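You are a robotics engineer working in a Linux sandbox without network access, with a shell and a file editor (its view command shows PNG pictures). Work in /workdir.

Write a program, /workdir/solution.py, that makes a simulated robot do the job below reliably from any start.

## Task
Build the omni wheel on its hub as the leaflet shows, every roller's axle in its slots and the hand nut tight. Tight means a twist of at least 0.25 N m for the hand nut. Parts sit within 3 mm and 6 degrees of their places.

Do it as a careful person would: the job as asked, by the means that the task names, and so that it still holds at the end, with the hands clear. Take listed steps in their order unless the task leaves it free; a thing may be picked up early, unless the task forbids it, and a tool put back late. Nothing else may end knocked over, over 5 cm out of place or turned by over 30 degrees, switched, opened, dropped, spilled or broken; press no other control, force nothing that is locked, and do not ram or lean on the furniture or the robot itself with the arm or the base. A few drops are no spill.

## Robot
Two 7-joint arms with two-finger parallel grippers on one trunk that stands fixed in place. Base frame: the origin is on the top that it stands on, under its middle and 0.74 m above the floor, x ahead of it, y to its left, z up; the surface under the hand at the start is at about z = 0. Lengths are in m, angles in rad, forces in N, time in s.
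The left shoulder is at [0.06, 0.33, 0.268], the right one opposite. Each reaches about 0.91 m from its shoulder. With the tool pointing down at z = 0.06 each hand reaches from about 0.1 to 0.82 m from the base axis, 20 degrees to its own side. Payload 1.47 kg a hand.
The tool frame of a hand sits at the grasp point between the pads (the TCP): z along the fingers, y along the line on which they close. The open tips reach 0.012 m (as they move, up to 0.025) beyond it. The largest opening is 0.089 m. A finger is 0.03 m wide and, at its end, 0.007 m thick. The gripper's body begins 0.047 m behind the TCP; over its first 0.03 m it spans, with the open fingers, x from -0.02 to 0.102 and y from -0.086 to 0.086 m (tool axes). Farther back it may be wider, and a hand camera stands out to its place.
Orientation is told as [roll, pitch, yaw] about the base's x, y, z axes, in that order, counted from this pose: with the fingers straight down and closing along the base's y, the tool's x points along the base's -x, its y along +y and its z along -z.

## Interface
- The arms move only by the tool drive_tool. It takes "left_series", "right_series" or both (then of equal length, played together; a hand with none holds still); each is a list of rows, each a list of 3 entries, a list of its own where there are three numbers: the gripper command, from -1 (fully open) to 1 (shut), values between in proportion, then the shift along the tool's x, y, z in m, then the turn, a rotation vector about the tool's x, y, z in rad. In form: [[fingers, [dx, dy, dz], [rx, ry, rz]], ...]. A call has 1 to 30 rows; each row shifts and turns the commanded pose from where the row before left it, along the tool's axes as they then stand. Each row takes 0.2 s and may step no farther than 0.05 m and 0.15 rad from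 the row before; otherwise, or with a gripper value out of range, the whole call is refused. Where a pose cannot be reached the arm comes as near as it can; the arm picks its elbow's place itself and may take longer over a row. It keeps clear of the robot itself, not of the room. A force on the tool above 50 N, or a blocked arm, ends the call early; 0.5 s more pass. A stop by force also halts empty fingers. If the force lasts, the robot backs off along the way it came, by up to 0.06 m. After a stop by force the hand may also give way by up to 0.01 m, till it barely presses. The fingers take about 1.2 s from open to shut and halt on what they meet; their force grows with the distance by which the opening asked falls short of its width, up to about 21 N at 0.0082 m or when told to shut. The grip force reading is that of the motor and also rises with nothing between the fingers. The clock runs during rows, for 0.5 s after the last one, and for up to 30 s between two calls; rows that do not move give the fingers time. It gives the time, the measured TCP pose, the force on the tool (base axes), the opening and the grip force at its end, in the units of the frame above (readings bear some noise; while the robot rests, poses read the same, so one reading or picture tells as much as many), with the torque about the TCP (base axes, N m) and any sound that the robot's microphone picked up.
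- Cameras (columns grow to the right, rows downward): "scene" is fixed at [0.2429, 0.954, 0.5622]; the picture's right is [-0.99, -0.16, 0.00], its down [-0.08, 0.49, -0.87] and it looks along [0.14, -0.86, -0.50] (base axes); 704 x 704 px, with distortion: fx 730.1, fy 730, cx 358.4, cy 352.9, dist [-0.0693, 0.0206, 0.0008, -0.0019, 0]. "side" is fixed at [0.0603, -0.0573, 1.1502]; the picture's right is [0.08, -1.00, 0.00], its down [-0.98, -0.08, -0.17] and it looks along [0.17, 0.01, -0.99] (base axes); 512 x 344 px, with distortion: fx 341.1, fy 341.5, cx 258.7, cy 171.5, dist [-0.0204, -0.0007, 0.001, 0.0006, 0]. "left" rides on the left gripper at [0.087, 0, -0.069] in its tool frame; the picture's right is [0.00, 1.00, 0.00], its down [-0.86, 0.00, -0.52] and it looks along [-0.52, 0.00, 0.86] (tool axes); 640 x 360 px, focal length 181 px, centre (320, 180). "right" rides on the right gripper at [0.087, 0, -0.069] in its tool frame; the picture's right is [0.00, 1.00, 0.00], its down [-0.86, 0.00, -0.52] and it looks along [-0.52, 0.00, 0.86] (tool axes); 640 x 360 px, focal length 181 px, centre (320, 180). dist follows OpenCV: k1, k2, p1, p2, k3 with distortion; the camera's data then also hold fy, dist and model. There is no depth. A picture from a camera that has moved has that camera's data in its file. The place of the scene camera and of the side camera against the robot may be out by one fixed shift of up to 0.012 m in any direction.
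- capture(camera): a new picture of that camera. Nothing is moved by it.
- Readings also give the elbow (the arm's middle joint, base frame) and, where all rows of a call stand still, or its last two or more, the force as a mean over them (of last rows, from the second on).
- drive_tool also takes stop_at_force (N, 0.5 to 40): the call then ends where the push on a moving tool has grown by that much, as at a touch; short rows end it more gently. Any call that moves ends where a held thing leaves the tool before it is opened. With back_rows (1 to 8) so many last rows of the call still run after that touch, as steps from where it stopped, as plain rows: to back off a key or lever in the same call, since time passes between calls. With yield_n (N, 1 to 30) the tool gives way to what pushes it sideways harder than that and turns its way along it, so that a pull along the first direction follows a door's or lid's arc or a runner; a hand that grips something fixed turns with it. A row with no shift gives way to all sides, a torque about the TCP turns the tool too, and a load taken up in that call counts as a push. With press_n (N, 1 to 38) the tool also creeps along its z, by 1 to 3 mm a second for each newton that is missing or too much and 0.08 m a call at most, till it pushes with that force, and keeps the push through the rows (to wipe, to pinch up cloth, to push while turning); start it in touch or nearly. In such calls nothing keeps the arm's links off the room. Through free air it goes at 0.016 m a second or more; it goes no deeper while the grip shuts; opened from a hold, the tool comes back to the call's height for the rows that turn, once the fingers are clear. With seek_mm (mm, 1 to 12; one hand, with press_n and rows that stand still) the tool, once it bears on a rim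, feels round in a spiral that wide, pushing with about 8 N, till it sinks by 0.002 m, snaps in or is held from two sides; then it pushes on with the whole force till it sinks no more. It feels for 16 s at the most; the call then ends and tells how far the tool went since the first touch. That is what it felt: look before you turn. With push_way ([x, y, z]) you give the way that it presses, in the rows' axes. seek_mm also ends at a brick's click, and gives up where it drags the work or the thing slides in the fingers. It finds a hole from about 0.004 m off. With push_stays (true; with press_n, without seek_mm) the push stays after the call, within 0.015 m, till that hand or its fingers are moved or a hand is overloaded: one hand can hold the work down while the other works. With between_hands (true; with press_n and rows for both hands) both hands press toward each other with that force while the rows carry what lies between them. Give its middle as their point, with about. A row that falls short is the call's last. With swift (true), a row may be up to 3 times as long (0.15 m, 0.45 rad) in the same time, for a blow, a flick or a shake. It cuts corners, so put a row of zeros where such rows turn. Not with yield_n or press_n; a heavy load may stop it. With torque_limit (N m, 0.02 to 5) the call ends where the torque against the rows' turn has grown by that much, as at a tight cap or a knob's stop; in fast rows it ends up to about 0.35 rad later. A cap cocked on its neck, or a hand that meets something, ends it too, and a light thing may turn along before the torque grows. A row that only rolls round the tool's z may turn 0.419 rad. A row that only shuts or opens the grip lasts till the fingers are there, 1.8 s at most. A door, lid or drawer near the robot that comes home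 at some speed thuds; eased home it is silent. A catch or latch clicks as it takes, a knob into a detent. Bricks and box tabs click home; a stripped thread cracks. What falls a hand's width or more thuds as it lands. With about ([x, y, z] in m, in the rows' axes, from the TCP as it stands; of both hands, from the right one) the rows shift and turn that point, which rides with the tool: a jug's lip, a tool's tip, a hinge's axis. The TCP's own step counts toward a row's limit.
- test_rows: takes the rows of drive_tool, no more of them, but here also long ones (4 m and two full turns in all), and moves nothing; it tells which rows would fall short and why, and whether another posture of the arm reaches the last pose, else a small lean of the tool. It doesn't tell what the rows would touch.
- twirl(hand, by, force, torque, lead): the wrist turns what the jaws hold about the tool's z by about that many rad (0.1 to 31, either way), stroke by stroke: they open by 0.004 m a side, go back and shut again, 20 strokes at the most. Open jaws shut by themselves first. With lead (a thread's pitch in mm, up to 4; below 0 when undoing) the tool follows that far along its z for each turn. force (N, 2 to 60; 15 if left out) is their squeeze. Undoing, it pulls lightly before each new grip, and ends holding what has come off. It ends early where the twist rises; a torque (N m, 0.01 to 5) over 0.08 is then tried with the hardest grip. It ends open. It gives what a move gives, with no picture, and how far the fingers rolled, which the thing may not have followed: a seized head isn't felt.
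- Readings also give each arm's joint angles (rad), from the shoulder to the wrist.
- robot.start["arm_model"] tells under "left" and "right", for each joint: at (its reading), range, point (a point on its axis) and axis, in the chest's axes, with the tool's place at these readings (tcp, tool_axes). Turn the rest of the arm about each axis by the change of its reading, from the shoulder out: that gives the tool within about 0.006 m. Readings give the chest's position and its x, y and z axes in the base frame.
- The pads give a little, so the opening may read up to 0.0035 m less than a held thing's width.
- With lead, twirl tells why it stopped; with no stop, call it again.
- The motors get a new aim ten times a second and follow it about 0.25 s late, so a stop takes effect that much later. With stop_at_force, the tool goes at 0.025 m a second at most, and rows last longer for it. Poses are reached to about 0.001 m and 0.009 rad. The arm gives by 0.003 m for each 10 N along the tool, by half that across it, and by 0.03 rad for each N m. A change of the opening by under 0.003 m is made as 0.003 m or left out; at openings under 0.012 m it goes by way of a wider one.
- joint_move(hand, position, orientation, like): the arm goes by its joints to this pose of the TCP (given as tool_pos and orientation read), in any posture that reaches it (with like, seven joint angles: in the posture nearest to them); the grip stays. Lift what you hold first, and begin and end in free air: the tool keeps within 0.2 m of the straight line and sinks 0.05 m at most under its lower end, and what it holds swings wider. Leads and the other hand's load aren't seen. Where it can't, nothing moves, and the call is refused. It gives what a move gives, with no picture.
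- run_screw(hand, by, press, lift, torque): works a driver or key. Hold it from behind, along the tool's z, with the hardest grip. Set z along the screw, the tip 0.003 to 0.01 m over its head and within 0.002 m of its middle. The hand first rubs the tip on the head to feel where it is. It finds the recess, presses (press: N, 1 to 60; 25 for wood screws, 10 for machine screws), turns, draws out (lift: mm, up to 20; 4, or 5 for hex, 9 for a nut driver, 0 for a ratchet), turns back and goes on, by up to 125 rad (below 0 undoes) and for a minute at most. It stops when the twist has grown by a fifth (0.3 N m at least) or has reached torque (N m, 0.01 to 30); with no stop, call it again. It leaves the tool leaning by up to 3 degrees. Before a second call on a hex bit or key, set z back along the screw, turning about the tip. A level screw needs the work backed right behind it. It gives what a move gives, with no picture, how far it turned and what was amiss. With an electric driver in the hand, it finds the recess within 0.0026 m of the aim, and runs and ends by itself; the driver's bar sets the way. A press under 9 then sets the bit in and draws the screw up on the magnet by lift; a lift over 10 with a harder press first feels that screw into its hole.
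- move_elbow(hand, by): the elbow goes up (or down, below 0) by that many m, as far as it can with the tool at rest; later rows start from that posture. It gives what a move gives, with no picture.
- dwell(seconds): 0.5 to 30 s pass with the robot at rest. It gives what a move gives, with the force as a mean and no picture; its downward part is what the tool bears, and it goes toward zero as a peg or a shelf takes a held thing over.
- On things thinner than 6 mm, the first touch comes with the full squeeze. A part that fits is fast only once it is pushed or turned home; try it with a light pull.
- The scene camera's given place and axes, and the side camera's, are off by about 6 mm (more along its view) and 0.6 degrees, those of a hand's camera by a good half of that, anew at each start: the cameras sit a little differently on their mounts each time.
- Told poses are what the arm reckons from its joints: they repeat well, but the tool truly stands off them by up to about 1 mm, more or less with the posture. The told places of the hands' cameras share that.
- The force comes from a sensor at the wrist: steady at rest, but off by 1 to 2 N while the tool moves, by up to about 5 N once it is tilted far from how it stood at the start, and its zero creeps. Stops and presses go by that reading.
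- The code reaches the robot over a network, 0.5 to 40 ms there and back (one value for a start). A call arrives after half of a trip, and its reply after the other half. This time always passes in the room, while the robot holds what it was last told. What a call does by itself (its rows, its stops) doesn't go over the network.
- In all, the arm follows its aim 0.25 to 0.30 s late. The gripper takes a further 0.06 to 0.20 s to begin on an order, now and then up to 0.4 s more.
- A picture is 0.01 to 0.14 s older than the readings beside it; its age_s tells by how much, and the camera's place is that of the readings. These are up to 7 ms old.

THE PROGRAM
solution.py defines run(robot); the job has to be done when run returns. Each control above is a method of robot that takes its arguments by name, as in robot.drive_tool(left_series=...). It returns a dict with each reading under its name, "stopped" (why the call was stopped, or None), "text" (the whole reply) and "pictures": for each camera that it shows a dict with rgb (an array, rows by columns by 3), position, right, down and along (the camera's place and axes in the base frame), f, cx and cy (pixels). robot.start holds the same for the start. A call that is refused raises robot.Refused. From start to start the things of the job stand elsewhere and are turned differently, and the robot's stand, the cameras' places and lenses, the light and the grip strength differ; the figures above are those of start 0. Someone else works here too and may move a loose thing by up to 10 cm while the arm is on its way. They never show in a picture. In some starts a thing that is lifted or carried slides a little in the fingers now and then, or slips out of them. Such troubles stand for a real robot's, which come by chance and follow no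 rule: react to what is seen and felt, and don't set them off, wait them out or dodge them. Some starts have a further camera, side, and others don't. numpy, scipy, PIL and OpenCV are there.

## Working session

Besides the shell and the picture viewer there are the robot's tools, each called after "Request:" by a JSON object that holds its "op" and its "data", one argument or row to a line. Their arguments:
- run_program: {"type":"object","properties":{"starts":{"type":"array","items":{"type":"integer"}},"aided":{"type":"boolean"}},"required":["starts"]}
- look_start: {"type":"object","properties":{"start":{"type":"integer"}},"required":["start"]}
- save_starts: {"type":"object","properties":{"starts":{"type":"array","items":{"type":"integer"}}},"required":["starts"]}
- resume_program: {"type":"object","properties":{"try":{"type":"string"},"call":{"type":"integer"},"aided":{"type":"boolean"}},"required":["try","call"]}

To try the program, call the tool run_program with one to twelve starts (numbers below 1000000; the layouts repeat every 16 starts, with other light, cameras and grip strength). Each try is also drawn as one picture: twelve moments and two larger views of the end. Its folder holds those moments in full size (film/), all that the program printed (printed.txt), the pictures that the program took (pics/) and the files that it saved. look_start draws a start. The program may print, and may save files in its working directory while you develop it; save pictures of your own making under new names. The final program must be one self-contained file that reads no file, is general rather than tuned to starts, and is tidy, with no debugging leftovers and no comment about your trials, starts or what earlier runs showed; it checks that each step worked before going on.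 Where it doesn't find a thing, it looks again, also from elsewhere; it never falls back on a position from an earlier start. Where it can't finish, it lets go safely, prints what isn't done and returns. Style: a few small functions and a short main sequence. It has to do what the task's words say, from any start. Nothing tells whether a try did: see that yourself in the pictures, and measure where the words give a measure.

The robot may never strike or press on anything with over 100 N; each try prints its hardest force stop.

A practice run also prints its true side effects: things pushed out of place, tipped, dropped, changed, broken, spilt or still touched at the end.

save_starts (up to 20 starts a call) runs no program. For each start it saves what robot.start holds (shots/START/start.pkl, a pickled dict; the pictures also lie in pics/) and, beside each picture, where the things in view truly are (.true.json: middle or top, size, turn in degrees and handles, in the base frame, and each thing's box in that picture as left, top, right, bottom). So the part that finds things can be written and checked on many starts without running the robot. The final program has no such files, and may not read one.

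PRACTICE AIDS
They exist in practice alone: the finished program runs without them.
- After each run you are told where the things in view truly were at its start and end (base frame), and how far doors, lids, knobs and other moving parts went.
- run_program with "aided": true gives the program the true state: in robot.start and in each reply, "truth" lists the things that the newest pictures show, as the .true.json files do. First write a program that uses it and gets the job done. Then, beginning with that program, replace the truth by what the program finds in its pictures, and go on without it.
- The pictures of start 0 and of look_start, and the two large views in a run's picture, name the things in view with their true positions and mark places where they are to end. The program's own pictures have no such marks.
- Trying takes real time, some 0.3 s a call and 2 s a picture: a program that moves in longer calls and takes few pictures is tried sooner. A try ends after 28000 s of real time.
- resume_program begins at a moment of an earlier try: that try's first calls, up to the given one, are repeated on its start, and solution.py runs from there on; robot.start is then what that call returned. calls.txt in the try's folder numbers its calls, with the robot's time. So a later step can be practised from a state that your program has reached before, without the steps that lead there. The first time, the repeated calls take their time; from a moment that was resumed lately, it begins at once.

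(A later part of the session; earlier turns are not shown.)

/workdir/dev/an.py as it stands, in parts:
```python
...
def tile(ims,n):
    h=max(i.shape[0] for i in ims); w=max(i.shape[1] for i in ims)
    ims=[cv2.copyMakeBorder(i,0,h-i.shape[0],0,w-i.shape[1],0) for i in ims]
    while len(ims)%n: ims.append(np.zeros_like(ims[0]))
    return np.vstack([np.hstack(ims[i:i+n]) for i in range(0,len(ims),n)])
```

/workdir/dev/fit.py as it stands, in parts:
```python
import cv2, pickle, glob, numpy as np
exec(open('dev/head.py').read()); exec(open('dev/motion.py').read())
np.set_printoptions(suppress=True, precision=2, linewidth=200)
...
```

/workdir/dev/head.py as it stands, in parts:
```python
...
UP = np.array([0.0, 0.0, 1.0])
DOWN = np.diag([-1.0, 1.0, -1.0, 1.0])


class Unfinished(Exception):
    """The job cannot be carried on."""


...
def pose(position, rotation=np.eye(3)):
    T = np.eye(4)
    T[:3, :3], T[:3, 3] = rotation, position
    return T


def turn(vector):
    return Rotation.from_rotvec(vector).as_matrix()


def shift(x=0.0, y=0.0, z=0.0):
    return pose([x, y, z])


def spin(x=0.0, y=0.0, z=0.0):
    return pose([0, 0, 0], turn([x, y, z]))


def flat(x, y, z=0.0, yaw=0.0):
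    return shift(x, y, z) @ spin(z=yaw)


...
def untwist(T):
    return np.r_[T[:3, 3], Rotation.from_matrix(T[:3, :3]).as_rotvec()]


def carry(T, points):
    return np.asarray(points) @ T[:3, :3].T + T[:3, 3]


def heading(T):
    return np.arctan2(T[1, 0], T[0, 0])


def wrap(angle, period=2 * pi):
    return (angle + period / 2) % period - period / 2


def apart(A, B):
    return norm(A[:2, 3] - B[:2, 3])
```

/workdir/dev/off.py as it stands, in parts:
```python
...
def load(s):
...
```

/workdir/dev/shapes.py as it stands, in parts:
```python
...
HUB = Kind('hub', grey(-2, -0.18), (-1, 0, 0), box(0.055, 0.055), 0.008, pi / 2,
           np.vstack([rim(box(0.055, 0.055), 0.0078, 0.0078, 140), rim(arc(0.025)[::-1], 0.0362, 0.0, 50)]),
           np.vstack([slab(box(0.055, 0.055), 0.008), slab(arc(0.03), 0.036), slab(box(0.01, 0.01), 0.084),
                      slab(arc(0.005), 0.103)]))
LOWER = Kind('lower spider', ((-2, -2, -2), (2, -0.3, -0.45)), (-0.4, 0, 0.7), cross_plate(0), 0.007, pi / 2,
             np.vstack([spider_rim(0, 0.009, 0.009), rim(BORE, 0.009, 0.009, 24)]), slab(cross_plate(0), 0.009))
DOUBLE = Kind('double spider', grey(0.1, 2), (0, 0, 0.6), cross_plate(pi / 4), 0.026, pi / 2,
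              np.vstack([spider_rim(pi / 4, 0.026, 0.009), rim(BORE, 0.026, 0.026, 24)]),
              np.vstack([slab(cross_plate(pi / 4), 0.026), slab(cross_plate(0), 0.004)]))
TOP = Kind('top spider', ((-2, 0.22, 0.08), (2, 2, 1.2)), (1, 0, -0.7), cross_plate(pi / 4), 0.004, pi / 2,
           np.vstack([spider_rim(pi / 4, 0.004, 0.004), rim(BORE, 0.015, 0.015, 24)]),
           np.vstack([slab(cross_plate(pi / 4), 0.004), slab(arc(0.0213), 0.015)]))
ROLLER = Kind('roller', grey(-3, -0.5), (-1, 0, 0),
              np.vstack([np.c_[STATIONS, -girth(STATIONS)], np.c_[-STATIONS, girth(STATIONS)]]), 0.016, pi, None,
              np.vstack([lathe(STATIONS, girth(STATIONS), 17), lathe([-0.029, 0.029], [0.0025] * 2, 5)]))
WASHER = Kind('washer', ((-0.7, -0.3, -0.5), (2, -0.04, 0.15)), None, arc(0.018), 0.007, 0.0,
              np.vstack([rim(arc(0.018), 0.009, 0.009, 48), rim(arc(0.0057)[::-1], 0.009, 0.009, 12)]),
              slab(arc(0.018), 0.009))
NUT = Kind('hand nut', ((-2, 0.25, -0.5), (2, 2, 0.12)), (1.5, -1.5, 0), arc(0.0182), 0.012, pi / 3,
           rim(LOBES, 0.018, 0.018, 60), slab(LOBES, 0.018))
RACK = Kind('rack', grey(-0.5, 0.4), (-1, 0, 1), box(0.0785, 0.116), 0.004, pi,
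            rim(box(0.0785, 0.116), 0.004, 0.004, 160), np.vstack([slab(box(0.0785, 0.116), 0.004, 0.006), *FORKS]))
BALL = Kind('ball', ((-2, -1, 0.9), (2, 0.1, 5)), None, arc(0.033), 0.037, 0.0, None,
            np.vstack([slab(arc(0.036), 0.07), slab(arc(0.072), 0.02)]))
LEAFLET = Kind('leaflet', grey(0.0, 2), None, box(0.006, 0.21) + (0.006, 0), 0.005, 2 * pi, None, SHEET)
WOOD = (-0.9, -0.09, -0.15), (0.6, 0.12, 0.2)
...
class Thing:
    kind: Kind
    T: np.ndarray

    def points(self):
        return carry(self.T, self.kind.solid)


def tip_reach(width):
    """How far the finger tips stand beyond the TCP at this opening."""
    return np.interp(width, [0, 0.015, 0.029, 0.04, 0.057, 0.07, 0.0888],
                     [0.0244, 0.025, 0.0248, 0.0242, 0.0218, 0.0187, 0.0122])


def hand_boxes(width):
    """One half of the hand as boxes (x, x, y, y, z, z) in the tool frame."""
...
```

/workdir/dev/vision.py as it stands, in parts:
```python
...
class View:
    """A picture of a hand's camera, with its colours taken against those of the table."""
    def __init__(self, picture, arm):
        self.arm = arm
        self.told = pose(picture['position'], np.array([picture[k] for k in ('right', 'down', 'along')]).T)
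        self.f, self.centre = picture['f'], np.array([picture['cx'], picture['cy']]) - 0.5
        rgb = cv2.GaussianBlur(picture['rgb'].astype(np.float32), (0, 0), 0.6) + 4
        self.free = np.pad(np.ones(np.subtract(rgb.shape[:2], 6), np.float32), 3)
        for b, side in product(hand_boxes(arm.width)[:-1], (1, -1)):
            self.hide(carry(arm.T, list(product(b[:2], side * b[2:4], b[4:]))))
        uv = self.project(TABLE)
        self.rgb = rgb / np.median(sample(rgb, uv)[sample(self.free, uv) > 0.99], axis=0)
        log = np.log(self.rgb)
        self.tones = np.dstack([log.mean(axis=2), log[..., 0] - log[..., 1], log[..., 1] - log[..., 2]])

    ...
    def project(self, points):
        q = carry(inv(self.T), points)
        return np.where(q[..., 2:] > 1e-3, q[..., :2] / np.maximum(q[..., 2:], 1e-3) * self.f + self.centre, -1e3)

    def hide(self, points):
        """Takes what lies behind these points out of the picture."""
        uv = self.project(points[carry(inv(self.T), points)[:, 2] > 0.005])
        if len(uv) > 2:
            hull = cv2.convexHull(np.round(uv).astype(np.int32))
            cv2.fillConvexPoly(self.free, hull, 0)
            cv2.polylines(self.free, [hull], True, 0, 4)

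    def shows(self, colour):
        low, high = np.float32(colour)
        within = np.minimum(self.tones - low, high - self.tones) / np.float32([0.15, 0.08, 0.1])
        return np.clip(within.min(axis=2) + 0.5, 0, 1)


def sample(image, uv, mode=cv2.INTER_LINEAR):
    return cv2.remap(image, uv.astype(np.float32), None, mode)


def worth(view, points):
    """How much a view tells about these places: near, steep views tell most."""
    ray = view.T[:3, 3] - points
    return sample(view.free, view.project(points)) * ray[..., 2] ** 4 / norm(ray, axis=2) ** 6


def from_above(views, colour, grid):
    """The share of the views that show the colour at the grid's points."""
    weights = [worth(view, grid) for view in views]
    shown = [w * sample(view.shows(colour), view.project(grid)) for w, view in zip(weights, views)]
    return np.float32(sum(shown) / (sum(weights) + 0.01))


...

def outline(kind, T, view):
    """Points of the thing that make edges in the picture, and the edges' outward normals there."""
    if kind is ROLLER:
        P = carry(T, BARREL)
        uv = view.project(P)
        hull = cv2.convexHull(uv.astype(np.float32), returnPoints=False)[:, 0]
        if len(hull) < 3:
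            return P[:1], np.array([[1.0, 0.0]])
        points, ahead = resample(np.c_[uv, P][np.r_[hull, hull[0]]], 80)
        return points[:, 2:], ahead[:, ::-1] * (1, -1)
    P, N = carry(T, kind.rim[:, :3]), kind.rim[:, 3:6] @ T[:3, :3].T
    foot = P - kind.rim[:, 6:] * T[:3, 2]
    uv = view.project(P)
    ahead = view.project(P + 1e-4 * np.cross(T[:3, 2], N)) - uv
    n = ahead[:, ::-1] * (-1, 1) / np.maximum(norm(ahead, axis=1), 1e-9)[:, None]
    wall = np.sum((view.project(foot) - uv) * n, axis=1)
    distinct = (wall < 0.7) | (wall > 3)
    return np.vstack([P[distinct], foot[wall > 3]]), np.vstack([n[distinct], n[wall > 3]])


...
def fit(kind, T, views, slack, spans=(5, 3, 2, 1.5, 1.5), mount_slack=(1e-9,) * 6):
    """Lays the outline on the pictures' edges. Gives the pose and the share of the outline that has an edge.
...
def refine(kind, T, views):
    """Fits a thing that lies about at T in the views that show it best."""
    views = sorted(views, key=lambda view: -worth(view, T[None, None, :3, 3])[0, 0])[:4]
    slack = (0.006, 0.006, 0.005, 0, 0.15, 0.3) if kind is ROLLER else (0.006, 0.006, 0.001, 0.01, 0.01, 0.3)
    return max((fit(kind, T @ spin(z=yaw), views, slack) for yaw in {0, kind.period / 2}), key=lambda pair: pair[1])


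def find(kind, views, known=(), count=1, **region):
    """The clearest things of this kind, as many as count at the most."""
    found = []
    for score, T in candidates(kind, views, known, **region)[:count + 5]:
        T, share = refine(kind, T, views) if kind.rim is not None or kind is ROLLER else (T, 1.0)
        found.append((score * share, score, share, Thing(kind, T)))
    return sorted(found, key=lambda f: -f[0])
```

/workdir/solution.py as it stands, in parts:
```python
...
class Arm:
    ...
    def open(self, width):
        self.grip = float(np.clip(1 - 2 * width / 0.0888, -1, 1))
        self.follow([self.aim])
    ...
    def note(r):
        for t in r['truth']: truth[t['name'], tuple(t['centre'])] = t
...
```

```bash
cd /workdir; python - <<'E'
s=open('dev/vision.py').read()
a=s.index("def from_above"); b=s.index("def outline")
s=s[:a]+'''def from_above(views, colours, grid):
    """For each colour, the share of the views that show it at the grid's points."""
    shares, total = 0.0, 0.01
    for view in views:
        uv, weight = view.project(grid), worth(view, grid)
        shares = shares + weight * np.array([sample(view.shows(colour), uv) for colour in colours])
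        total = total + weight
    return np.float32(shares / total)


def match(kind, yaw, own, wood, step):
    """For each cell, how well the footprint there is filled with the kind's colour and set off from the table."""
    n = int(norm(kind.footprint, axis=1).max() / step) + 8
    corners = kind.footprint @ turn([0, 0, yaw])[:2, :2].T / step + n
    inside = cv2.fillPoly(np.zeros((2 * n + 1,) * 2, np.uint8), [np.int32(corners[:, ::-1] * 16)], 1, shift=4)
    band = abs(cv2.distanceTransform(1 - inside, cv2.DIST_L2, 5) - 3.1) < 2
    mean = lambda image, area: cv2.filter2D(image, -1, np.float32(area / area.sum()), borderType=cv2.BORDER_CONSTANT)
    return mean(own, inside) - mean(own - 0.15 * wood, band)


def candidates(kind, views, known=(), centre=(0.33, 0.0), half=(0.34, 0.7), step=0.002):
    """Scores and poses, best first, at which the kind may lie, off the known things."""
    corner = np.subtract(centre, half)
    x, y = np.mgrid[0:2 * half[0]:step, 0:2 * half[1]:step] + corner[:, None, None]
    own, wood = from_above(views, (kind.colour, WOOD), np.dstack([x, y, np.full_like(x, kind.level)]))
    yaws = np.arange(-0.2, 0.2, 0.02) if kind is LEAFLET else np.arange(0, kind.period or 0.1, pi / 24)
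    scores = [match(kind, yaw, own, wood, step) for yaw in yaws]
    best, which = np.max(scores, axis=0), np.argmax(scores, axis=0)
    for thing in known:
        cells = np.int32((thing.points()[:, :2] - corner) / step)
        cv2.fillConvexPoly(best, cv2.convexHull(cells[:, ::-1].copy()), 0)
    peaks = np.argwhere((best >= cv2.dilate(best, np.ones((11, 11)))) & (best > 0.28))
    found = [(best[i, j], flat(x[i, j], y[i, j], 0.0145 * (kind is ROLLER), yaws[which[i, j]])) for i, j in peaks]
    return sorted(found, key=lambda pair: -pair[0])


'''+s[b:]
a=s.index("def find(")
s=s[:a]+'''def find(kind, views, known=(), count=1, **region):
    """The clearest things of this kind, as many as count at the most."""
    rated, things = [], []
    for score, T in candidates(kind, views, known, **region)[:count + 4]:
        T, share = (T, 1.0) if kind in (LEAFLET, BALL) else refine(kind, T, views)
        rated.append((score * share, Thing(kind, T)))
    for rating, thing in sorted(rated, key=lambda pair: -pair[0]):
        if rating > 0.27 and all(apart(thing.T, other.T) > 0.02 for other in things):
            things.append(thing)
    note('find', kind.name, [(round(float(r), 2), mm(t.T)) for r, t in sorted(rated, key=lambda pair: -pair[0])[:count + 1]])  #dbg
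    return things[:count]

'''
open('dev/vision.py','w').write(s)
E
cat > dev/motion.py <<'E'

# ---------------------------------------------------------------- moving

def lean_and_yaw(T):
    """Splits a tool pose into its lean from the vertical (a rotation vector) and its yaw."""
    axis = np.cross(UP, -T[:3, 2])
    lean = axis * np.arccos(np.clip(-T[2, 2], -1, 1)) / max(norm(axis), 1e-9)
    R = turn(-lean) @ T[:3, :3]
    return lean, np.arctan2(-R[1, 0], -R[0, 0])


def raised(T, height):
    """The pose drawn back along the tool until it is at least this high."""
    return T @ shift(z=min(0.0, (height - T[2, 3]) / T[2, 2]))


def line(start, goal, step=0.04):
    d = goal[:3, 3] - start[:3, 3]
    r = Rotation.from_matrix(goal[:3, :3] @ start[:3, :3].T).as_rotvec()
    n = int(max(norm(d) / step, norm(r) / 0.14)) + 1
    return [pose(start[:3, 3] + d * k / n, turn(r * k / n) @ start[:3, :3]) for k in range(1, n + 1)]


class Arm:
    def __init__(self, robot, side):
        self.robot, self.side = robot, side
        self.sign = 1 if side == 'left' else -1
        self.base = np.array([0.06, 0.33 * self.sign])
        self.home = flat(0.28, 0.58 * self.sign, 0.28, 2.6 * self.sign) @ DOWN
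        self.mount, self.grip, self.verdicts = np.eye(4), -1.0, {}
        self.read(robot.start)
        self.aim = self.T

    def read(self, reply):
        get = lambda name: reply[f'{self.side}_{name}']
        self.T = pose(get('tool_pos'), Rotation.from_euler('xyz', get('orientation')).as_matrix()) @ DOWN
        self.width, self.joints = get('grip_width'), get('joint angles')
        self.reply = reply  #dbg
        return reply

    def look(self):
        return View(self.robot.capture(camera=self.side)['pictures'][self.side], self)

    def polar(self, T, wrist=pi):
        """Distance and bearing from the arm's base, height, wrist angle and lean."""
        d = T[:2, 3] - self.base
        lean, yaw = lean_and_yaw(T)
        bearing = np.arctan2(d[1], d[0])
        return np.r_[norm(d), bearing, T[2, 3], wrist + wrap(self.sign * (yaw - bearing) - wrist), lean]

    def unpolar(self, q):
        xy = self.base + q[0] * np.array([np.cos(q[1]), np.sin(q[1])])
        return pose([*xy, q[2]], turn(q[4:]) @ turn([0, 0, q[1] + self.sign * q[3]])) @ DOWN

    def route(self, goal, height=CRUISE):
        """Up to the given height, round the arm's base within the wrist's range, and down to the goal."""
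        first, last = raised(self.aim, height), raised(goal, height)
        a, b = self.polar(first, self.joints[6] + pi), self.polar(last)
        d = b - a
        length = np.hypot(norm(d[[0, 2]]), max(a[0], b[0]) * d[1])
        n = int(max(length / 0.04, (abs(d[1] + self.sign * d[3]) + norm(d[4:])) / 0.14)) + 1
        return line(self.aim, first) + [self.unpolar(a + d * k / n) for k in range(1, n + 1)] + line(last, goal)

    def series(self, path, grip):
        steps = [untwist(inv(A) @ B).tolist() for A, B in zip([self.aim] + path, path)]
        return {self.side + '_series': [[grip, step[:3], step[3:]] for step in steps]}

    def reaches(self, goal, opening):
        key = tuple(np.round(np.r_[goal[:3, 3] / 0.01, goal[:3, 0] / 0.1, goal[:3, 2] / 0.1]))
        if key not in self.verdicts:
            path = self.route(goal)
            reply = self.robot.test_rows(**self.series(path[::-1][::len(path) // 8 + 1][::-1], command(opening)))
            self.verdicts[key] = 'fall short' not in reply['text']
            note('test', self.side, mm(goal), self.polar(goal).round(2), reply['text'][:200])  #dbg
        return self.verdicts[key]

    def drive(self, path, **options):
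        """Follows the path; tells why it was stopped, if it was."""
        for i in range(0, len(path), 30):
            reply = self.read(self.robot.drive_tool(**self.series(path[i:i + 30], self.grip), **options))
            self.aim = self.T if reply['stopped'] else path[i:i + 30][-1]
            if reply['stopped']:
                note('stopped', reply['stopped'], mm(self.T), reply[self.side + '_force'], self.width)  #dbg
                return reply['stopped']

    def follow(self, path):
        stopped = self.drive(path)
        if stopped:
            raise Mishap(stopped)

    def move(self, goal, step=0.04):
        self.follow(line(self.aim, goal, step))

    def feel(self, goal, force):
        """Goes straight to the goal, or to a touch; tells how much of the way is left."""
        self.drive(line(self.aim, goal, 0.003), stop_at_force=force)
        return self.T[2, 3] - goal[2, 3]

    def settle(self, goal, within=0.0003):
        """Approaches the goal afresh till the arm's play leaves the tool right over it."""
        for _ in range(8):
            self.follow(line(self.aim, shift(0.002, 0.002, 0.003) @ goal) + [goal])
            error = (self.T - goal)[:3, 3]
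            if norm(error[:2]) < within:
                break
            self.aim = shift(*0.3 * error) @ goal
        note('settle', _, error * 1000)  #dbg

    def jaws(self, opening):
        self.grip = command(opening)
        self.drive([self.aim])


def command(opening):
    return float(np.clip(1 - 2 * opening / 0.0888, -1, 1))

E
cat > dev/plan.py <<'E'

# ---------------------------------------------------------------- choosing grips

@dataclass(eq=False)
class Grip:
    cost: float
    hand: np.ndarray       # the tool's pose in the part's frame
    width: float
    opening: float
    square: bool           # whether it is exact enough to fit the part


def tip_frames(kind):
    """Places for the finger tips on a part, each with its cost and whether it is a square grip."""
    for pitch, along in product((0, 0.15, -0.15, 0.3, -0.3, 0.45, -0.45), (0, 0.007, -0.007)):
        cost, leaning = 3 * abs(pitch) + 60 * abs(along), DOWN @ spin(y=pitch)
        if kind is ROLLER:
            for yaw in np.arange(-2, 4) * pi / 6:
                square = yaw == 0 and abs(pitch) < 0.2
                yield cost + abs(yaw), spin(z=yaw) @ leaning @ shift(along, 0, 0.0055 if square else 0.007), square
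        else:
            floor, yaw = {DOUBLE: (0.014, pi / 4), TOP: (0.0055, 0), NUT: (0.004, pi / 3)}.get(kind, (0.0015, 0))
            lowest = floor + 0.015 * abs(np.sin(pitch)) + along * np.sin(pitch)
            yield cost, flat(0, 0, lowest, yaw) @ leaning @ shift(along), kind is not NUT or pitch == along == 0


def grips(kind):
    for cost, tips, square in tip_frames(kind):
        x, y, z = carry(inv(tips), kind.solid).T
        between = y[(abs(x) < 0.016) & (z < -0.001)]
        if len(between) and max(between) > 0.01 and min(between) < -0.01:
            width = np.ptp(between)
            hand = tips @ shift(0, (max(between) + min(between)) / 2, -tip_reach(width))
            yield Grip(cost, hand, width, width + 0.014, square)
            yield Grip(cost + 0.7, hand, width, width + 0.007, square)


def stances(kind):
    """Turns of a part's frame that leave it the same."""
    if kind is ROLLER:
        return [spin(z=yaw) @ spin(x=roll) for yaw in (0, pi) for roll in (0, 0.15, -0.15, 0.3, -0.3, 0.45, -0.45)]
    return [spin(z=yaw) for yaw in np.arange(0, 6.2, kind.period or pi / 6)]


def clearance(tool, opening, points):
    """The least gap between the hand, on its way along its own axis, and the points or the table."""
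    b = hand_boxes(opening)
    x, y, z = carry(inv(tool), points).T[:, :, None]
    gaps = np.max([b[:, 0] - x, x - b[:, 1], b[:, 2] - abs(y), abs(y) - b[:, 3], z - b[:, 5]], axis=0)
    height = tool[2, 3] + np.min(b[:, :2] * tool[2, 0], axis=1) - b[:, 3] * abs(tool[2, 1]) + b[:, 5] * tool[2, 2]
    return min(gaps.min(initial=1.0), height.min() + 0.001)


def strain(arm, tool):
    """A guess at how awkward a pose is for the arm."""
    offset = tool[:2, 3] - arm.base
    wrist = arm.sign * (np.arctan2(-tool[1, 0], -tool[0, 0]) - np.arctan2(offset[1], offset[0])) % (2 * pi)
    reach = norm(offset - 0.3 * tool[:2, 2])
    return (25 * max(0, 0.25 - reach, reach - 0.68) + 40 * max(0, 0.18 - norm(tool[:2, 3] - arm.base * (1, -1)))
            + 30 * max(0, abs(wrist - pi) - 2.65) + 10 * max(0, 0.2 - norm(offset)) * abs(wrist - pi)
            + 1.5 * norm(tool[:2, 2]))


def near(things, T, radius):
    points = np.vstack([thing.points() for thing in things])
    return points[norm(points[:, :2] - T[:2, 3], axis=1) < radius]

E
cat > dev/job.py <<'E'

# ---------------------------------------------------------------- the job

STACK = {LOWER: 0.0362, DOUBLE: 0.0452, TOP: 0.0712, WASHER: 0.0862, NUT: 0.0952}
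POCKETS = {LOWER: (0.0, 0.0065), DOUBLE: (pi / 4, 0.0235)}


class Bench:
    """The two arms and what is known of the things on the table."""

    def __init__(self, robot):
        self.robot = robot
        self.arms = [Arm(robot, 'left'), Arm(robot, 'right')]
        self.active = None
        self.fixed, self.loose, self.built = [], [], []
        self.needed = {LOWER: 1, DOUBLE: 1, TOP: 1, ROLLER: 8, NUT: 1, WASHER: 1}

    def things(self, but=None):
        return [thing for thing in self.fixed + self.loose + self.built if thing is not but]

    def use(self, arm):
        """Sends the other arm home."""
        for other in self.arms:
            if other is not arm and apart(other.aim, other.home) > 0.001:
                other.follow(other.route(other.home, 0.2))
        self.active = arm

    def travel(self, goal):
        arm = self.active
        sheet = np.vstack([thing.points() for thing in self.fixed if thing.kind is LEAFLET] or [np.zeros((0, 3))])
        for height in (CRUISE, 0.2, 0.25, 0.3):
            path = arm.route(goal, height)
            if min(clearance(T, 0.1, sheet) for T in path if T[2, 3] > height - 0.001) > 0.02:
                break
        arm.follow(path)

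    def overview(self, arm, places):
        self.use(arm)
        arm.jaws(0.0888)
        views = []
        for x, y, yaw in places:
            self.travel(flat(x, y * arm.sign, 0.24, yaw * arm.sign) @ DOWN)
            views.append(arm.look())
        return views

    def calibrate(self):
        """Finds the hub, and from pictures round it where each camera truly sits and where each arm meets the hub."""
        views, hubs = [], []
        for place in ((0.3, 0.1, pi), (0.3, -0.1, 2.4), (0.4, 0.3, pi)):
            views += self.overview(self.arms[0], [place])
            hubs = [T for score, T in candidates(HUB, views) if score > 0.6]
            if hubs:
                break
        else:
            raise Unfinished('the hub was not found')
        for arm in self.arms:
            self.use(arm)
            views = []
            for wrist, height in ((4.0, 0.15), (5.4, 0.19), (2.4, 0.19), (0.9, 0.15)):
                q = arm.polar(shift(z=height) @ hubs[0] @ DOWN)
                self.travel(arm.unpolar(np.r_[max(q[0], 0.23), q[1:3], wrist, q[4:]]) @ shift(-0.02))
                views.append(arm.look())
            arm.hub, share = fit(HUB, hubs[0], views, (0.01, 0.01, 0, 0, 0, 0.1), (8, 6, 4, 3, 2, 1.5, 1.5),
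                                 (0.004,) * 3 + (0.006,) * 3)
            note('calib', arm.side, mm(arm.hub), untwist(arm.mount) * 1000, share)  #dbg
            if share < 0.6:
                raise Unfinished('the hub was not seen well enough')
            hubs = [arm.hub]
        self.fixed = [Thing(HUB, hubs[0])]

    def survey(self, turned=0.0):
        """Looks over the whole table and lists what lies on it."""
        places = [(0.2, 0.1, 2.6), (0.45, 0.1, pi), (0.45, 0.45, pi), (0.22, 0.52, 3.6)]
        arms = sorted(self.arms, key=lambda arm: arm is not self.active)
        views = [view for arm in arms for view in self.overview(arm, np.add(places, (0, 0, turned)))]
        for kind in (LEAFLET, RACK, BALL):
            if all(thing.kind is not kind for thing in self.fixed):
                self.fixed += find(kind, views, self.fixed)
        self.loose = []
        for kind, count in self.needed.items():
            if count:
                self.loose += find(kind, views, self.masks(kind), count)

    def masks(self, kind):
        """The things that could be mistaken for this kind."""
        alike = (HUB, LEAFLET, DOUBLE, RACK) if kind is WASHER else (HUB, LEAFLET)
        return [thing for thing in self.fixed + self.loose if thing.kind in alike] + self.built

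    def spider(self):
        return [thing for thing in self.built if thing.kind in POCKETS][-1]

    def seats(self, kind, arm):
        """Poses, with their costs, in which a part of this kind goes on next."""
        if kind is not ROLLER:
            return [(0.0, arm.hub @ shift(z=STACK[kind]) @ stance) for stance in stances(kind)]
        spider = self.spider()
        phase, height = POCKETS[spider.kind]
        windows = [spider.T @ spin(z=phase + k * pi / 2) @ shift(0.0471, 0, height) for k in range(4)]
        return [(cost, window @ spin(y=lean) @ spin(z=way)) for window in windows
                if all(norm((window - thing.T)[:3, 3]) > 0.01 for thing in self.built)
                for cost, lean in ((0.0, 0.45), (0.4, 0.35), (1.5, 0.25)) for way in (pi / 2, -pi / 2)]

    def spots(self, thing):
        """Poses, with their costs, in which a part can be laid aside for either arm."""
        points = np.vstack([other.points()[::3, :2] for other in self.things(thing)])
        size = norm(thing.kind.solid[:, :2], axis=1).max()
        places = []
        for xy in np.mgrid[0.16:0.52:0.02, -0.3:0.3:0.02].reshape(2, -1).T:
            room = norm(points - xy, axis=1).min() - size
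            if room > 0.015:
                reach = max(abs(norm(xy - arm.base) - 0.42) for arm in self.arms)
                places.append((30 * max(0, 0.04 - room) + 10 * max(0.1, reach) + norm(xy - thing.T[:2, 3]), *xy))
        return [(cost, flat(x, y, 0.0145 * (thing.kind is ROLLER), yaw))
                for cost, x, y in sorted(places)[:6] for yaw in np.arange(6) * pi / 3]

    def outlets(self, arm, thing, grip, targets):
        """Those targets, easiest first, at which the hand has room with this grip."""
        rated = [(cost + strain(arm, T @ grip.hand), T) for cost, T in targets]
        points = np.vstack([near(self.things(thing), T, 0.14) for _, T in targets[:1]] or [np.zeros((0, 3))])
        return sorted(((cost, T) for cost, T in rated if cost < 6), key=lambda pair: pair[0])

E
cat > dev/build.sh <<'E'
#!/bin/bash
# usage: build.sh [final]
cd /workdir/dev
if [ "$1" = final ]; then cat head.py shapes.py vision.py motion.py plan.py job.py | grep -v '#dbg' > ../solution.py
else cat head.py shapes.py vision.py motion.py plan.py job.py dbg.py $1 > ../solution.py; fi
python -m py_compile ../solution.py && wc -l ../solution.py
E
chmod +x dev/build.sh
```

```text
(no output)
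```

```bash
cd /workdir; python - <<'E'
s=open('dev/job.py').read()
s=s[:s.index("    def outlets(")]+'''    def target(self, thing, grip, targets):
        """The easiest of the targets at which the active hand has room with this grip, and which it reaches."""
        arm = self.active
        rated = [(cost + strain(arm, T @ grip.hand), T) for cost, T in targets]
        for cost, T in sorted(rated, key=lambda pair: pair[0]):
            tool = shift(z=0.005) @ T @ grip.hand
            if (cost < 7 and clearance(tool, grip.width + 0.007, near(self.things(thing), T, 0.16)) > 0.001
                    and arm.reaches(tool, grip.width)):
                return T

    def choose(self, things, aside=False):
        """The easiest way to take one of these things to its seat or, failing that, to a free spot."""
        kind, options = things[0].kind, []
        ways, turns = list(grips(kind)), stances(kind)
        for arm, grip in product(self.arms, ways):
            seats = self.seats(kind, arm) if grip.square and not aside else []
            onward = min((cost + strain(arm, T @ grip.hand) for cost, T in seats), default=99)
            for thing, stance in product(things, turns):
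                cost = grip.cost + strain(arm, thing.T @ stance @ grip.hand) + (arm is not self.active)
                options += [(cost + onward, arm, thing, stance, grip, seats), (cost + 5, arm, thing, stance, grip, None)]
        around = {thing: near(self.things(thing), thing.T, 0.16) for thing in things}
        for cost, arm, thing, stance, grip, seats in sorted(options, key=lambda option: option[0]):
            tool = thing.T @ stance @ grip.hand
            if cost < 16 and clearance(tool, grip.opening, around[thing]) > 0.002:
                self.use(arm)
                if arm.reaches(tool, grip.opening):
                    target = self.target(thing, grip, seats or self.spots(thing))
                    if target is not None:
                        thing.T = thing.T @ stance
                        note('plan', kind.name, arm.side, round(cost, 1), mm(thing.T), untwist(inv(DOWN) @ grip.hand).round(3), grip.width, grip.opening, 'seat' if seats else 'spot', mm(target), arm.polar(tool).round(2), arm.polar(target @ grip.hand).round(2))  #dbg
                        return thing, grip, target, bool(seats)
        raise Mishap(f'no way to take the {kind.name}')

    def spot_again(self, thing, views):
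        """Brings a loose thing's pose up to date from close views."""
        others = [other for other in self.loose if other is not thing and other.kind is thing.kind]
        found = find(thing.kind, views, self.masks(thing.kind) + others, centre=thing.T[:2, 3], half=(0.1, 0.1))
        if not found or apart(found[0].T, thing.T) > 0.012:
            raise Mishap(f'the {thing.kind.name} is not where it was')
        T = nearest_turn(thing.kind, found[0].T, thing.T)
        note('again', mm(T), untwist(inv(thing.T) @ T) * 1000)  #dbg
        if norm(untwist(inv(thing.T) @ T)[3:]) > 0.35:
            raise Mishap(f'the {thing.kind.name} has been turned')
        thing.T = T

    def fetch(self, thing, grip):
        arm, views = self.active, []
        arm.jaws(grip.opening)
        overhead = raised(thing.T @ grip.hand, CRUISE) @ shift(-0.06)
        if strain(arm, overhead) > 2 or clearance(overhead, 0.1, near(self.fixed, overhead, 0.2)) < 0.02:
            overhead = overhead @ shift(0.06)
        self.travel(overhead)
        views.append(arm.look())
        self.spot_again(thing, views)
        self.travel(thing.T @ grip.hand @ shift(z=-0.04))
        views.append(arm.look())
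        self.spot_again(thing, views)
        tool = thing.T @ grip.hand
        arm.settle(tool @ shift(z=-0.03), 0.0005)
        if arm.feel(tool, 5) > 0.002:
            raise Mishap(f'the fingers met something at the {thing.kind.name}')
        thing.held = inv(arm.T) @ thing.T
        arm.jaws(0.0)
        note('grasp', grip.width, arm.width, mm(arm.T), (arm.T - tool)[:3, 3] * 1000)  #dbg
        if abs(arm.width - grip.width) > (0.005 if grip.square else grip.width - 0.022):
            raise Mishap(f'the {thing.kind.name} was missed')
        arm.move(shift(z=0.03) @ arm.aim, 0.015)
        self.in_hand(thing, arm.look())

    def in_hand(self, thing, view):
        arm = self.active
        T, share = fit(thing.kind, arm.T @ thing.held, [view], (0.001, 0.001, 0.001, 0.03 * (thing.kind is not ROLLER), 0.05, 0.05))
        note('in hand', untwist(inv(arm.T @ thing.held) @ T) * 1000, round(share, 2), arm.width)  #dbg
        show(view, [(thing.kind, T)], 'held')  #dbg
        return inv(arm.T) @ T

    def let_go(self, grip):
        arm = self.active
        arm.jaws(max(grip.width, arm.width) + 0.007)
        arm.move(arm.aim @ shift(z=-0.03), 0.015)

    def lay_aside(self, thing, grip, spot):
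        tool = spot @ inv(thing.held)
        self.travel(shift(z=0.025) @ tool)
        self.active.feel(shift(z=-0.003) @ tool, 4)
        self.let_go(grip)
        thing.T = spot

    def put_on(self, thing, grip, seat):
        arm, kind = self.active, thing.kind
        rise = 0.02 if kind is ROLLER else 0.108 - seat[2, 3]
        self.travel(shift(z=rise) @ seat @ inv(thing.held))
        view = arm.look()
        held = self.in_hand(thing, view)
        if kind is ROLLER:
            spider = self.spider()
            for other in self.built[self.built.index(spider) + 1:]:
                view.hide(other.points())
            view.hide(carry(arm.T @ held, kind.solid))
            T, share = fit(spider.kind, spider.T, [view], (0.001, 0.001, 0.0007, 0.005, 0.005, 0.03))
            note('spider', untwist(inv(spider.T) @ T) * 1000, share)  #dbg
            show(view, [(spider.kind, T)], 'spider')  #dbg
            seat, spider.T = T @ inv(spider.T) @ seat, T
        else:
            thing.held = held
        tool = seat @ inv(thing.held)
        arm.settle(shift(z=rise) @ tool)
        left = arm.feel(shift(z=-0.003) @ tool, 5 if kind is ROLLER else 8) - 0.003
        note('seated', left * 1000, (arm.T - tool)[:3, 3] * 1000, arm.reply[arm.side + '_force'])  #dbg
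        if kind is NUT:
            self.tighten()
        self.let_go(grip)
        views = [arm.look()]
        self.travel(raised(arm.aim, 0.15) @ shift(-0.06))
        views.append(arm.look())
        T, share = fit(kind, seat, views, (0.002, 0.002, 0.003, 0.05 * (kind is not ROLLER), 0.05, 0.05))
        note('check', kind.name, untwist(inv(seat) @ T) * 1000, (T - seat)[:3, 3] * 1000, share)  #dbg
        for view in views: show(view, [(kind, T)], 'check')  #dbg
        self.loose.remove(thing)
        self.built.append(Thing(kind, T))
        self.needed[kind] -= 1

    def tighten(self):
        arm = self.active
        for _ in range(4):
            reply = arm.read(self.robot.twirl(hand=arm.side, by=20, force=15, torque=0.4, lead=1.5))
            note(reply['text'])  #dbg
            arm.aim = arm.T

    def install(self, kind):
        for _ in range(8):
            things = [thing for thing in self.loose if thing.kind is kind]
            thing, grip, target, final = self.choose(things)
            self.fetch(thing, grip)
            if final:
                return self.put_on(thing, grip, target)
            self.lay_aside(thing, grip, target)


def run(robot):
    bench = Bench(robot)
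    try:
        bench.use(None)
        bench.calibrate()
        bench.survey()
        for kind in [LOWER] + 4 * [ROLLER] + [DOUBLE] + 4 * [ROLLER] + [TOP, WASHER, NUT]:
            bench.install(kind)
        bench.use(None)
    except (Unfinished, Mishap) as reason:
        print('Not finished:', reason)
'''
open('dev/job.py','w').write(s)
s=open('dev/head.py').read()
s=s.replace('''class Unfinished(Exception):''','''class Mishap(Exception):
    """A step did not work; it can be tried again."""


class Unfinished(Exception):''').replace("DOWN = np.diag([-1.0, 1.0, -1.0, 1.0])\n","DOWN = np.diag([-1.0, 1.0, -1.0, 1.0])\nCRUISE = 0.16\n")
open('dev/head.py','w').write(s)
s=open('dev/shapes.py').read()
s=s.replace("""    T: np.ndarray

    def points""","""    T: np.ndarray
    held: np.ndarray = None    # its pose in the tool's frame

    def points""")
s=s.replace('''def tip_reach(''','''def nearest_turn(kind, T, like):
    """Of the frames that stand for the same pose of a symmetric thing, the one nearest to another."""
    if kind is ROLLER:
        x = T[:3, 0] * np.sign(T[:3, 0] @ like[:3, 0])
        y = np.cross(like[:3, 2], x)
        return pose(T[:3, 3], np.c_[x, y / norm(y), np.cross(x, y / norm(y))])
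    yaw = heading(inv(T) @ like)
    return T @ spin(z=yaw - wrap(yaw, kind.period) if kind.period else yaw)


def tip_reach(''')
open('dev/shapes.py','w').write(s)
s=open('dev/vision.py').read()
s=s.replace("        self.arm = arm\n","        self.arm = arm\n        self.raw, self.tool, self.width = picture['rgb'], arm.T, arm.width  #dbg\n")
open('dev/vision.py','w').write(s)
E
cat > dev/dbg.py <<'E'

import os, time, pickle
np.set_printoptions(suppress=True, precision=2, linewidth=220)
_shown = [0]
def note(*a): print(*[(round(float(x), 4) if isinstance(x, (float, np.floating)) else x) for x in a], flush=True)
def mm(T): return '(%.1f %.1f %.1f y%.0f)' % (*(T[:3, 3] * 1000), np.degrees(heading(T)))
def show(view, things, tag, k=3, half=110):
    im = (255 * (view.raw[..., ::-1] / 255.) ** .7).astype(np.uint8); im[view.free < .5] = (im[view.free < .5] * .8 + [0, 30, 0]).astype(np.uint8)
    UV = [view.project(outline(kd, T, view)[0]) for kd, T in things]
    if things[0][0] in (ROLLER, WASHER, NUT): k, half = 5, 66
    m = np.clip(np.median(np.vstack(UV), 0).astype(int), 0, [640, 360])
    im = cv2.copyMakeBorder(im, 400, 400, 400, 400, 0)[m[1] + 400 - half:m[1] + 400 + half, m[0] + 400 - half:m[0] + 400 + half]
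    im = cv2.resize(im, None, fx=k, fy=k, interpolation=cv2.INTER_CUBIC)
    for uv, c in zip(UV, [(0, 0, 255), (0, 255, 255), (255, 0, 255), (255, 255, 0)] * 5):
        for q in (uv - m + half + .5) * k - .5:
            if abs(q).max() < 5000: cv2.circle(im, tuple((q * 16).astype(int)), 18, c, -1, cv2.LINE_AA, 4)
    _shown[0] += 1; name = f'{_shown[0]:03d}_{tag}'
    cv2.putText(im, name, (5, 20), 0, .7, (255, 255, 255), 2); os.makedirs('ov', exist_ok=True); cv2.imwrite(f'ov/{name}.jpg', im)
    pickle.dump(dict(rgb=view.raw, told=view.told, f=view.f, centre=view.centre, tool=view.tool, width=view.width, mount=view.arm.mount, things=[(kd.name, T) for kd, T in things]), open(f'ov/{name}.pkl', 'wb'))
E
cat > dev/sheet.py <<'E'
import sys, glob, cv2, numpy as np
exec(open('/workdir/dev/an.py').read())
d=sys.argv[1]; pat=sys.argv[2] if len(sys.argv)>2 else '*'; lo=int(sys.argv[3]) if len(sys.argv)>3 else 0; hi=int(sys.argv[4]) if len(sys.argv)>4 else 999
fs=[f for f in sorted(glob.glob(f'/workdir/runs/{d}/ov/*_{pat}.jpg')) if lo<=int(f.split('/')[-1][:3])<=hi][:20]
n=3 if len(fs)<=6 else 4 if len(fs)<=12 else 5
im=tile([cv2.imread(f) for f in fs],n); s=min(1,1800/im.shape[1]); cv2.imwrite('/workdir/v/a.png',cv2.resize(im,None,fx=s,fy=s,interpolation=cv2.INTER_AREA))
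E
dev/build.sh; cat > /tmp/a.py <<'E'
exec(open('solution.py').read())
for k in (LOWER,DOUBLE,TOP,WASHER,NUT,ROLLER):
    g=list(grips(k)); print(k.name,len(g),len(k.solid),sorted({round(x.width*1000) for x in g}), g[0].width, g[0].hand[:3,3])
E
python /tmp/a.py; python - <<'E'
import pickle
r=pickle.load(open('/workdir/runs/008_start0/log.pkl','rb'))
for t in list({v[:330] for v in r.values()})[:6]: print(t)
E
```

```text
856 ../solution.py
lower spider 42 517 [56, 58, 112] 0.05800000000000001 [0.   0.   0.02]
double spider 42 1014 [58, 107, 111, 112] 0.05800000000000002 [0.   0.   0.04]
top spider 42 633 [42, 43, 115, 116, 117] 0.0426 [0.   0.   0.03]
washer 42 104 [32, 36] 0.03588791656197505 [0.   0.   0.03]
hand nut 42 112 [35] 0.035327350444874624 [ 0.   -0.    0.03]
roller 252 197 [29, 39, 40, 50, 53, 58] 0.052729473419497436 [0.   0.   0.02]
left hand would fall short: row 3 (row 3: joint 2, 4 at its end (1 is at the shoulder); short by 0.045 m and 0.0 rad; no clear posture reaches the last pose from here; it does with the tool turned by [-0.175, 0.192, 0.035] rad about the base axes)
left hand would fall short: row 3 (row 3: the arm would meet the robot's body; short by 0.009 m and 0.0 rad; no clear posture reaches the last pose from here; it does with the tool turned by [0.244, 0.0, -0.105] rad about the base axes)
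left hand would fall short: row 3 (row 3: the arm would meet the robot's body; short by 0.031 m and 0.0 rad; no clear posture reaches the last pose from here)
left hand would fall short: row 3 (row 3: the arm would meet the robot's body; short by 0.061 m and 0.0 rad; no clear posture reaches the last pose from here)
left hand would fall short: row 2, 3 (row 2: the arm would meet the robot's body; short by 0.014 m and 0.087 rad; no clear posture reaches the last pose from here)
left hand would fall short: row 3 (row 3: the arm would meet the robot's body; short by 0.043 m and 0.0 rad; no clear posture reaches the last pose from here; it does with the tool turned by [0.0, 0.524, 0.0] rad about the base axes)
```

```bash
cd /workdir; sed -i 's/0.015 \* abs(np.sin(pitch)) + along \* np.sin(pitch)/0.015 * abs(np.sin(pitch)) - along * np.sin(pitch)/; s/abs(x) < 0.016/abs(x) < 0.0175/; s/if len(between) and max(between) > 0.01 and min(between) < -0.01:/if len(between) and 0.025 < np.ptp(between) < 0.065:/' dev/plan.py; dev/build.sh; python /tmp/a.py
```

```text
856 ../solution.py
lower spider 22 517 [58] 0.05800000000000001 [0.   0.   0.02]
double spider 18 1014 [58] 0.05800000000000002 [0.   0.   0.04]
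top spider 42 633 [42, 43] 0.0426 [0.   0.   0.03]
washer 42 104 [32, 36] 0.03588791656197505 [0.   0.   0.03]
hand nut 42 112 [35] 0.035327350444874624 [ 0.   -0.    0.03]
roller 252 197 [29, 39, 40, 50, 53, 58] 0.052729473419497436 [0.   0.   0.02]
```

Request:
{"op": "run_program", "data": {
  "starts": [0,10]
}}

```text
start 0: the program ran to its end; ended at 298 s after 228 calls; force stops 0; side effects: none; picture: runs/011_start0/film.png
truly, at the start (base frame, m): lower spider middle [0.248, 0.155, 0.005], turned -129.0 degrees; double spider middle [0.493, 0.187, 0.013], turned -102.0 degrees; top spider middle [0.447, 0.426, 0.008], turned 20.0 degrees; wheel roller middle [0.368, -0.371, 0.014], turned 8.0 degrees; wheel roller middle [0.56, -0.302, 0.014], turned -79.0 degrees; wheel roller middle [0.156, -0.087, 0.014], turned -47.0 degrees; wheel roller middle [0.22, 0.012, 0.014], turned -13.0 degrees; wheel roller middle [0.267, -0.105, 0.014], turned 104.0 degrees; wheel roller middle [0.496, -0.132, 0.014], turned 104.0 degrees; wheel roller middle [0.129, -0.211, 0.014], turned -94.0 degrees; wheel roller middle [0.484, -0.055, 0.014], turned -101.0 degrees; thick washer middle [0.442, 0.036, 0.005], turned 97.0 degrees; hand nut middle [0.573, -0.225, 0.009], turned 71.0 degrees; wheel leaflet middle [0.687, 0.069, 0.133], turned -91.0 degrees; wheel hub middle [0.295, 0.0, 0.062], turned -90.0 degrees
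truly, at the end (base frame, m): lower spider middle [0.295, 0.0, 0.041], turned -180.0 degrees; double spider middle [0.295, 0.0, 0.061], turned -180.0 degrees; top spider middle [0.447, 0.426, 0.008], turned 20.0 degrees; wheel roller middle [0.358, -0.09, 0.016], turned 170.0 degrees; wheel roller middle [0.56, -0.302, 0.014], turned -79.0 degrees; wheel roller middle [0.295, 0.045, 0.046], turned 83.0 degrees; wheel roller middle [0.22, 0.012, 0.014], turned -13.0 degrees; wheel roller middle [0.342, 0.0, 0.042], turned -180.0 degrees; wheel roller middle [0.295, -0.047, 0.043], turned 90.0 degrees; wheel roller middle [0.129, -0.211, 0.014], turned -94.0 degrees; wheel roller middle [0.248, 0.0, 0.042], turned -180.0 degrees; thick washer middle [0.442, 0.036, 0.005], turned 97.0 degrees; hand nut middle [0.573, -0.225, 0.009], turned 71.0 degrees; wheel hub middle [0.295, 0.0, 0.062], turned -90.0 degrees; wheel leaflet middle [0.687, 0.069, 0.133], turned -91.0 degrees; tennis ball middle [0.27, 0.31, 0.037], turned 88.0 degrees
[0.5, 0.7, 0.3]
check roller [  0.2    4.35   8.87  -1.26  60.79 -31.78] [-0.32  0.17  9.88] 0.5332
test left (494.1 186.9 35.0 y-58) [ 0.46 -0.32  0.03  2.46  0.    0.01 -0.  ] every row is in reach
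test left (295.0 -0.1 85.8 y-135) [ 0.41 -0.95  0.09  1.74 -0.    0.    0.  ] every row is in reach
plan double spider left 0.0 (493.8 187.0 -0.6 y77) [ 0.    0.   -0.04  0.    0.   -0.79] 0.058 0.072 seat (295.0 -0.1 45.2 y0) [ 0.46 -0.32  0.03  2.46  0.    0.01 -0.  ] [ 0.41 -0.95  0.08  1.74 -0.    0.    0.  ]
find double spider [(0.72, '(492.5 186.6 -1.0 y78)'), (0.07, '(482.7 217.8 0.9 y40)')]
again (492.5 186.6 -1.0 y78) [ -0.67   1.2   -0.45 -15.64   2.02   7.87]
find double spider [(0.45, '(492.5 186.7 0.2 y78)'), (0.05, '(468.6 208.5 1.1 y26)')]
again (492.5 186.7 0.2 y78) [ 0.09 -0.    1.27 -7.89  5.36 -0.75]
settle 4 [-0.18  0.23 -0.28]
grasp 0.058 0.058 (491.7 186.8 35.2 y-57) [-0.31 -0.22 -0.59]
in hand [ 0.02  1.69 -0.74  8.63 -7.62 -5.82] 0.63 0.058
in hand [-0.17  1.96 -4.68  3.95 -1.82 -5.91] 0.76 0.058
settle 3 [0.1  0.08 0.64]
stopped stopped in row 12 (left hand): the force on the tool changed by as much as was asked; the commanded pose now lies on the row's line, as far along as the tool got (295.1 -0.9 121.1 y-135) [-0.4, 0.8, 0.1] 0.058
seated 36.3406 [ 0.1   0.78 36.34] [-0.4, 0.8, 0.1]
check double spider [ -0.01   0.71   2.09  13.41 -27.9    2.07] [-0.01  0.71  2.09] 0.812
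test right (368.1 -371.7 34.3 y-82) [ 0.31 -0.13  0.03  4.44 -0.   -0.    0.  ] every row is in reach
test right (332.8 39.5 94.8 y-45) [ 0.46  0.93  0.09  4.86 -0.31  0.29  0.  ] every row is in reach
plan roller right 1.6 (368.1 -371.7 15.0 y98) [ 0.    0.   -0.02  0.    0.    0.  ] 0.029 0.043 seat (327.4 33.8 72.2 y135) [ 0.31 -0.13  0.03  4.44 -0.   -0.    0.  ] [ 0.46  0.93  0.09  4.86 -0.31  0.29  0.  ]
find roller [(0.51, '(368.6 -371.7 17.4 y98)')]
again (368.6 -371.7 17.4 y98) [-0.   -0.55  2.42 -0.33 55.31 12.01]
find roller [(0.53, '(368.9 -371.8 16.0 y98)')]
again (368.9 -371.8 16.0 y98) [ -0.09  -0.27  -1.38  -0.04 -15.88  -5.25]
settle 3 [-0.   -0.28  0.43]
grasp 0.029 0.0288 (368.8 -371.0 35.6 y-82) [0.02 0.01 0.3 ]
in hand [ -0.57  -0.46  -0.07   0.02 -19.46   1.59] 0.95 0.0288
stopped stopped in row 16 (right hand): the held thing left the tool; the commanded pose is now the measured one (382.5 -1.6 161.4 y-49) [0.3, 0.0, 0.7] 0.0
Not finished: stopped in row 16 (right hand): the held thing left the tool; the commanded pose is now the measured one

start 10: the program ran to its end; ended at 168 s after 111 calls; force stops 0; side effects: none; picture: runs/011_start10/film.png
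truly, at the start (base frame, m): lower spider middle [0.192, 0.171, 0.005], turned -100.0 degrees; double spider middle [0.443, 0.123, 0.013], turned -103.0 degrees; top spider middle [0.412, 0.411, 0.008], turned 161.0 degrees; wheel roller middle [0.231, -0.056, 0.014], turned 99.0 degrees; wheel roller middle [0.17, 0.012, 0.014], turned -58.0 degrees; wheel roller middle [0.408, -0.4, 0.014], turned -82.0 degrees; wheel roller middle [0.314, -0.353, 0.014], turned -150.0 degrees; wheel roller middle [0.218, -0.128, 0.014], turned 77.0 degrees; wheel roller middle [0.444, 0.0, 0.014], turned -92.0 degrees; wheel roller middle [0.544, -0.181, 0.014], turned 153.0 degrees; wheel roller middle [0.145, -0.193, 0.014], turned 29.0 degrees; thick washer middle [0.314, 0.131, 0.005], turned -84.0 degrees; hand nut middle [0.52, -0.017, 0.009], turned 36.0 degrees; wheel hub middle [0.295, 0.05, 0.062], turned -90.0 degrees; wheel leaflet middle [0.696, 0.049, 0.133], turned -89.0 degrees
truly, at the end (base frame, m): lower spider middle [0.293, 0.05, 0.046], turned 91.0 degrees; double spider middle [0.443, 0.123, 0.013], turned -103.0 degrees; top spider middle [0.412, 0.411, 0.008], turned 161.0 degrees; wheel roller middle [0.246, 0.05, 0.038], turned -3.0 degrees; wheel roller middle [0.154, 0.004, 0.016], turned -66.0 degrees; wheel roller middle [0.408, -0.4, 0.014], turned -82.0 degrees; wheel roller middle [0.314, -0.353, 0.014], turned -150.0 degrees; wheel roller middle [0.218, -0.128, 0.014], turned 77.0 degrees; wheel roller middle [0.444, 0.0, 0.014], turned -92.0 degrees; wheel roller middle [0.544, -0.181, 0.014], turned 153.0 degrees; wheel roller middle [0.145, -0.193, 0.014], turned 29.0 degrees; thick washer middle [0.314, 0.131, 0.005], turned -84.0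 degrees; hand nut middle [0.52, -0.017, 0.009], turned 36.0 degrees; wheel hub middle [0.291, 0.049, 0.064], turned -90.0 degrees; tennis ball middle [0.225, 0.404, 0.037], turned 58.0 degrees; small green dish middle [0.225, 0.404, 0.01], turned -122.0 degrees
he robot's body; short by 0.01 m and 0.192 rad; another posture of the arm reaches the last pose)
test left (441.9 0.3 35.3 y-1) [ 0.5  -0.71  0.04  3.83  0.   -0.01  0.  ] left hand would fall short: row 1, 3 (row 1: the arm would meet the robot's body; short by 0.01 m and 0.0 rad; another posture of the arm reaches the last pose)
test left (167.3 11.2 34.9 y-148) [ 0.34 -1.25  0.03  1.8   0.02 -0.03  0.  ] left hand would fall short: row 1, 2, 3, 4, 5, 6, 7, 8 (row 1: the arm would meet the robot's body; short by 0.01 m and 0.227 rad; another posture of the arm reaches the last pose)
test left (167.3 11.2 34.9 y32) [ 0.34 -1.25  0.03  4.94  0.02 -0.03  0.  ] left hand would fall short: row 1, 2, 3, 4, 5, 6, 7, 8 (row 1: the arm would meet the robot's body; short by 0.01 m and 0.0 rad; another posture of the arm reaches the last pose)
test left (216.0 -127.2 35.3 y-11) [ 0.48 -1.24  0.04  4.19 -0.01 -0.05  0.  ] left hand would fall short: row 4 (row 4: the arm would meet the robot's body; short by 0.025 m and 0.349 rad; another posture of the arm reaches the last pose)
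test left (216.0 -127.2 35.3 y169) [ 0.48 -1.24  0.04  1.05 -0.01 -0.05  0.  ] left hand would fall short: row 1, 5 (row 1: the arm would meet the robot's body; short by 0.01 m and 0.0 rad; another posture of the arm reaches the last pose)
test left (442.0 3.1 35.1 y179) [ 0.5  -0.71  0.04  0.68 -0.15 -0.01  0.  ] left hand would fall short: row 2 (row 2: the arm would meet the robot's body; short by 0.003 m and 0.052 rad; another posture of the arm reaches the last pose)
test left (442.0 3.1 35.1 y-1) [ 0.5  -0.71  0.04  3.82 -0.15 -0.01  0.  ] left hand would fall short: row 3 (row 3: the arm would meet the robot's body; short by 0.046 m and 0.297 rad; another posture of the arm reaches the last pose)
test left (441.9 -2.6 35.1 y179) [ 0.51 -0.72  0.04  0.69  0.15 -0.02  0.  ] every row is in reach
test left (291.7 -5.1 65.0 y177) [ 0.41 -0.97  0.07  0.91  0.44  0.02 -0.  ] left hand would fall short: row 1 (row 1: the arm would meet the robot's body; short by 0.01 m and 0.0 rad; another posture of the arm reaches the last pose)
test left (291.7 -5.1 65.0 y-3) [ 0.41 -0.97  0.07  4.05  0.44  0.02 -0.  ] every row is in reach
plan roller left 0.9 (442.2 0.3 16.0 y-1) [ 0.    0.   -0.02  0.    0.    0.  ] 0.029 0.043 seat (291.4 3.1 42.5 y177) [ 0.51 -0.72  0.04  0.69  0.15 -0.02  0.  ] [ 0.41 -0.97  0.06  4.05  0.44  0.02 -0.  ]
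find roller []
Not finished: the roller is not where it was
```

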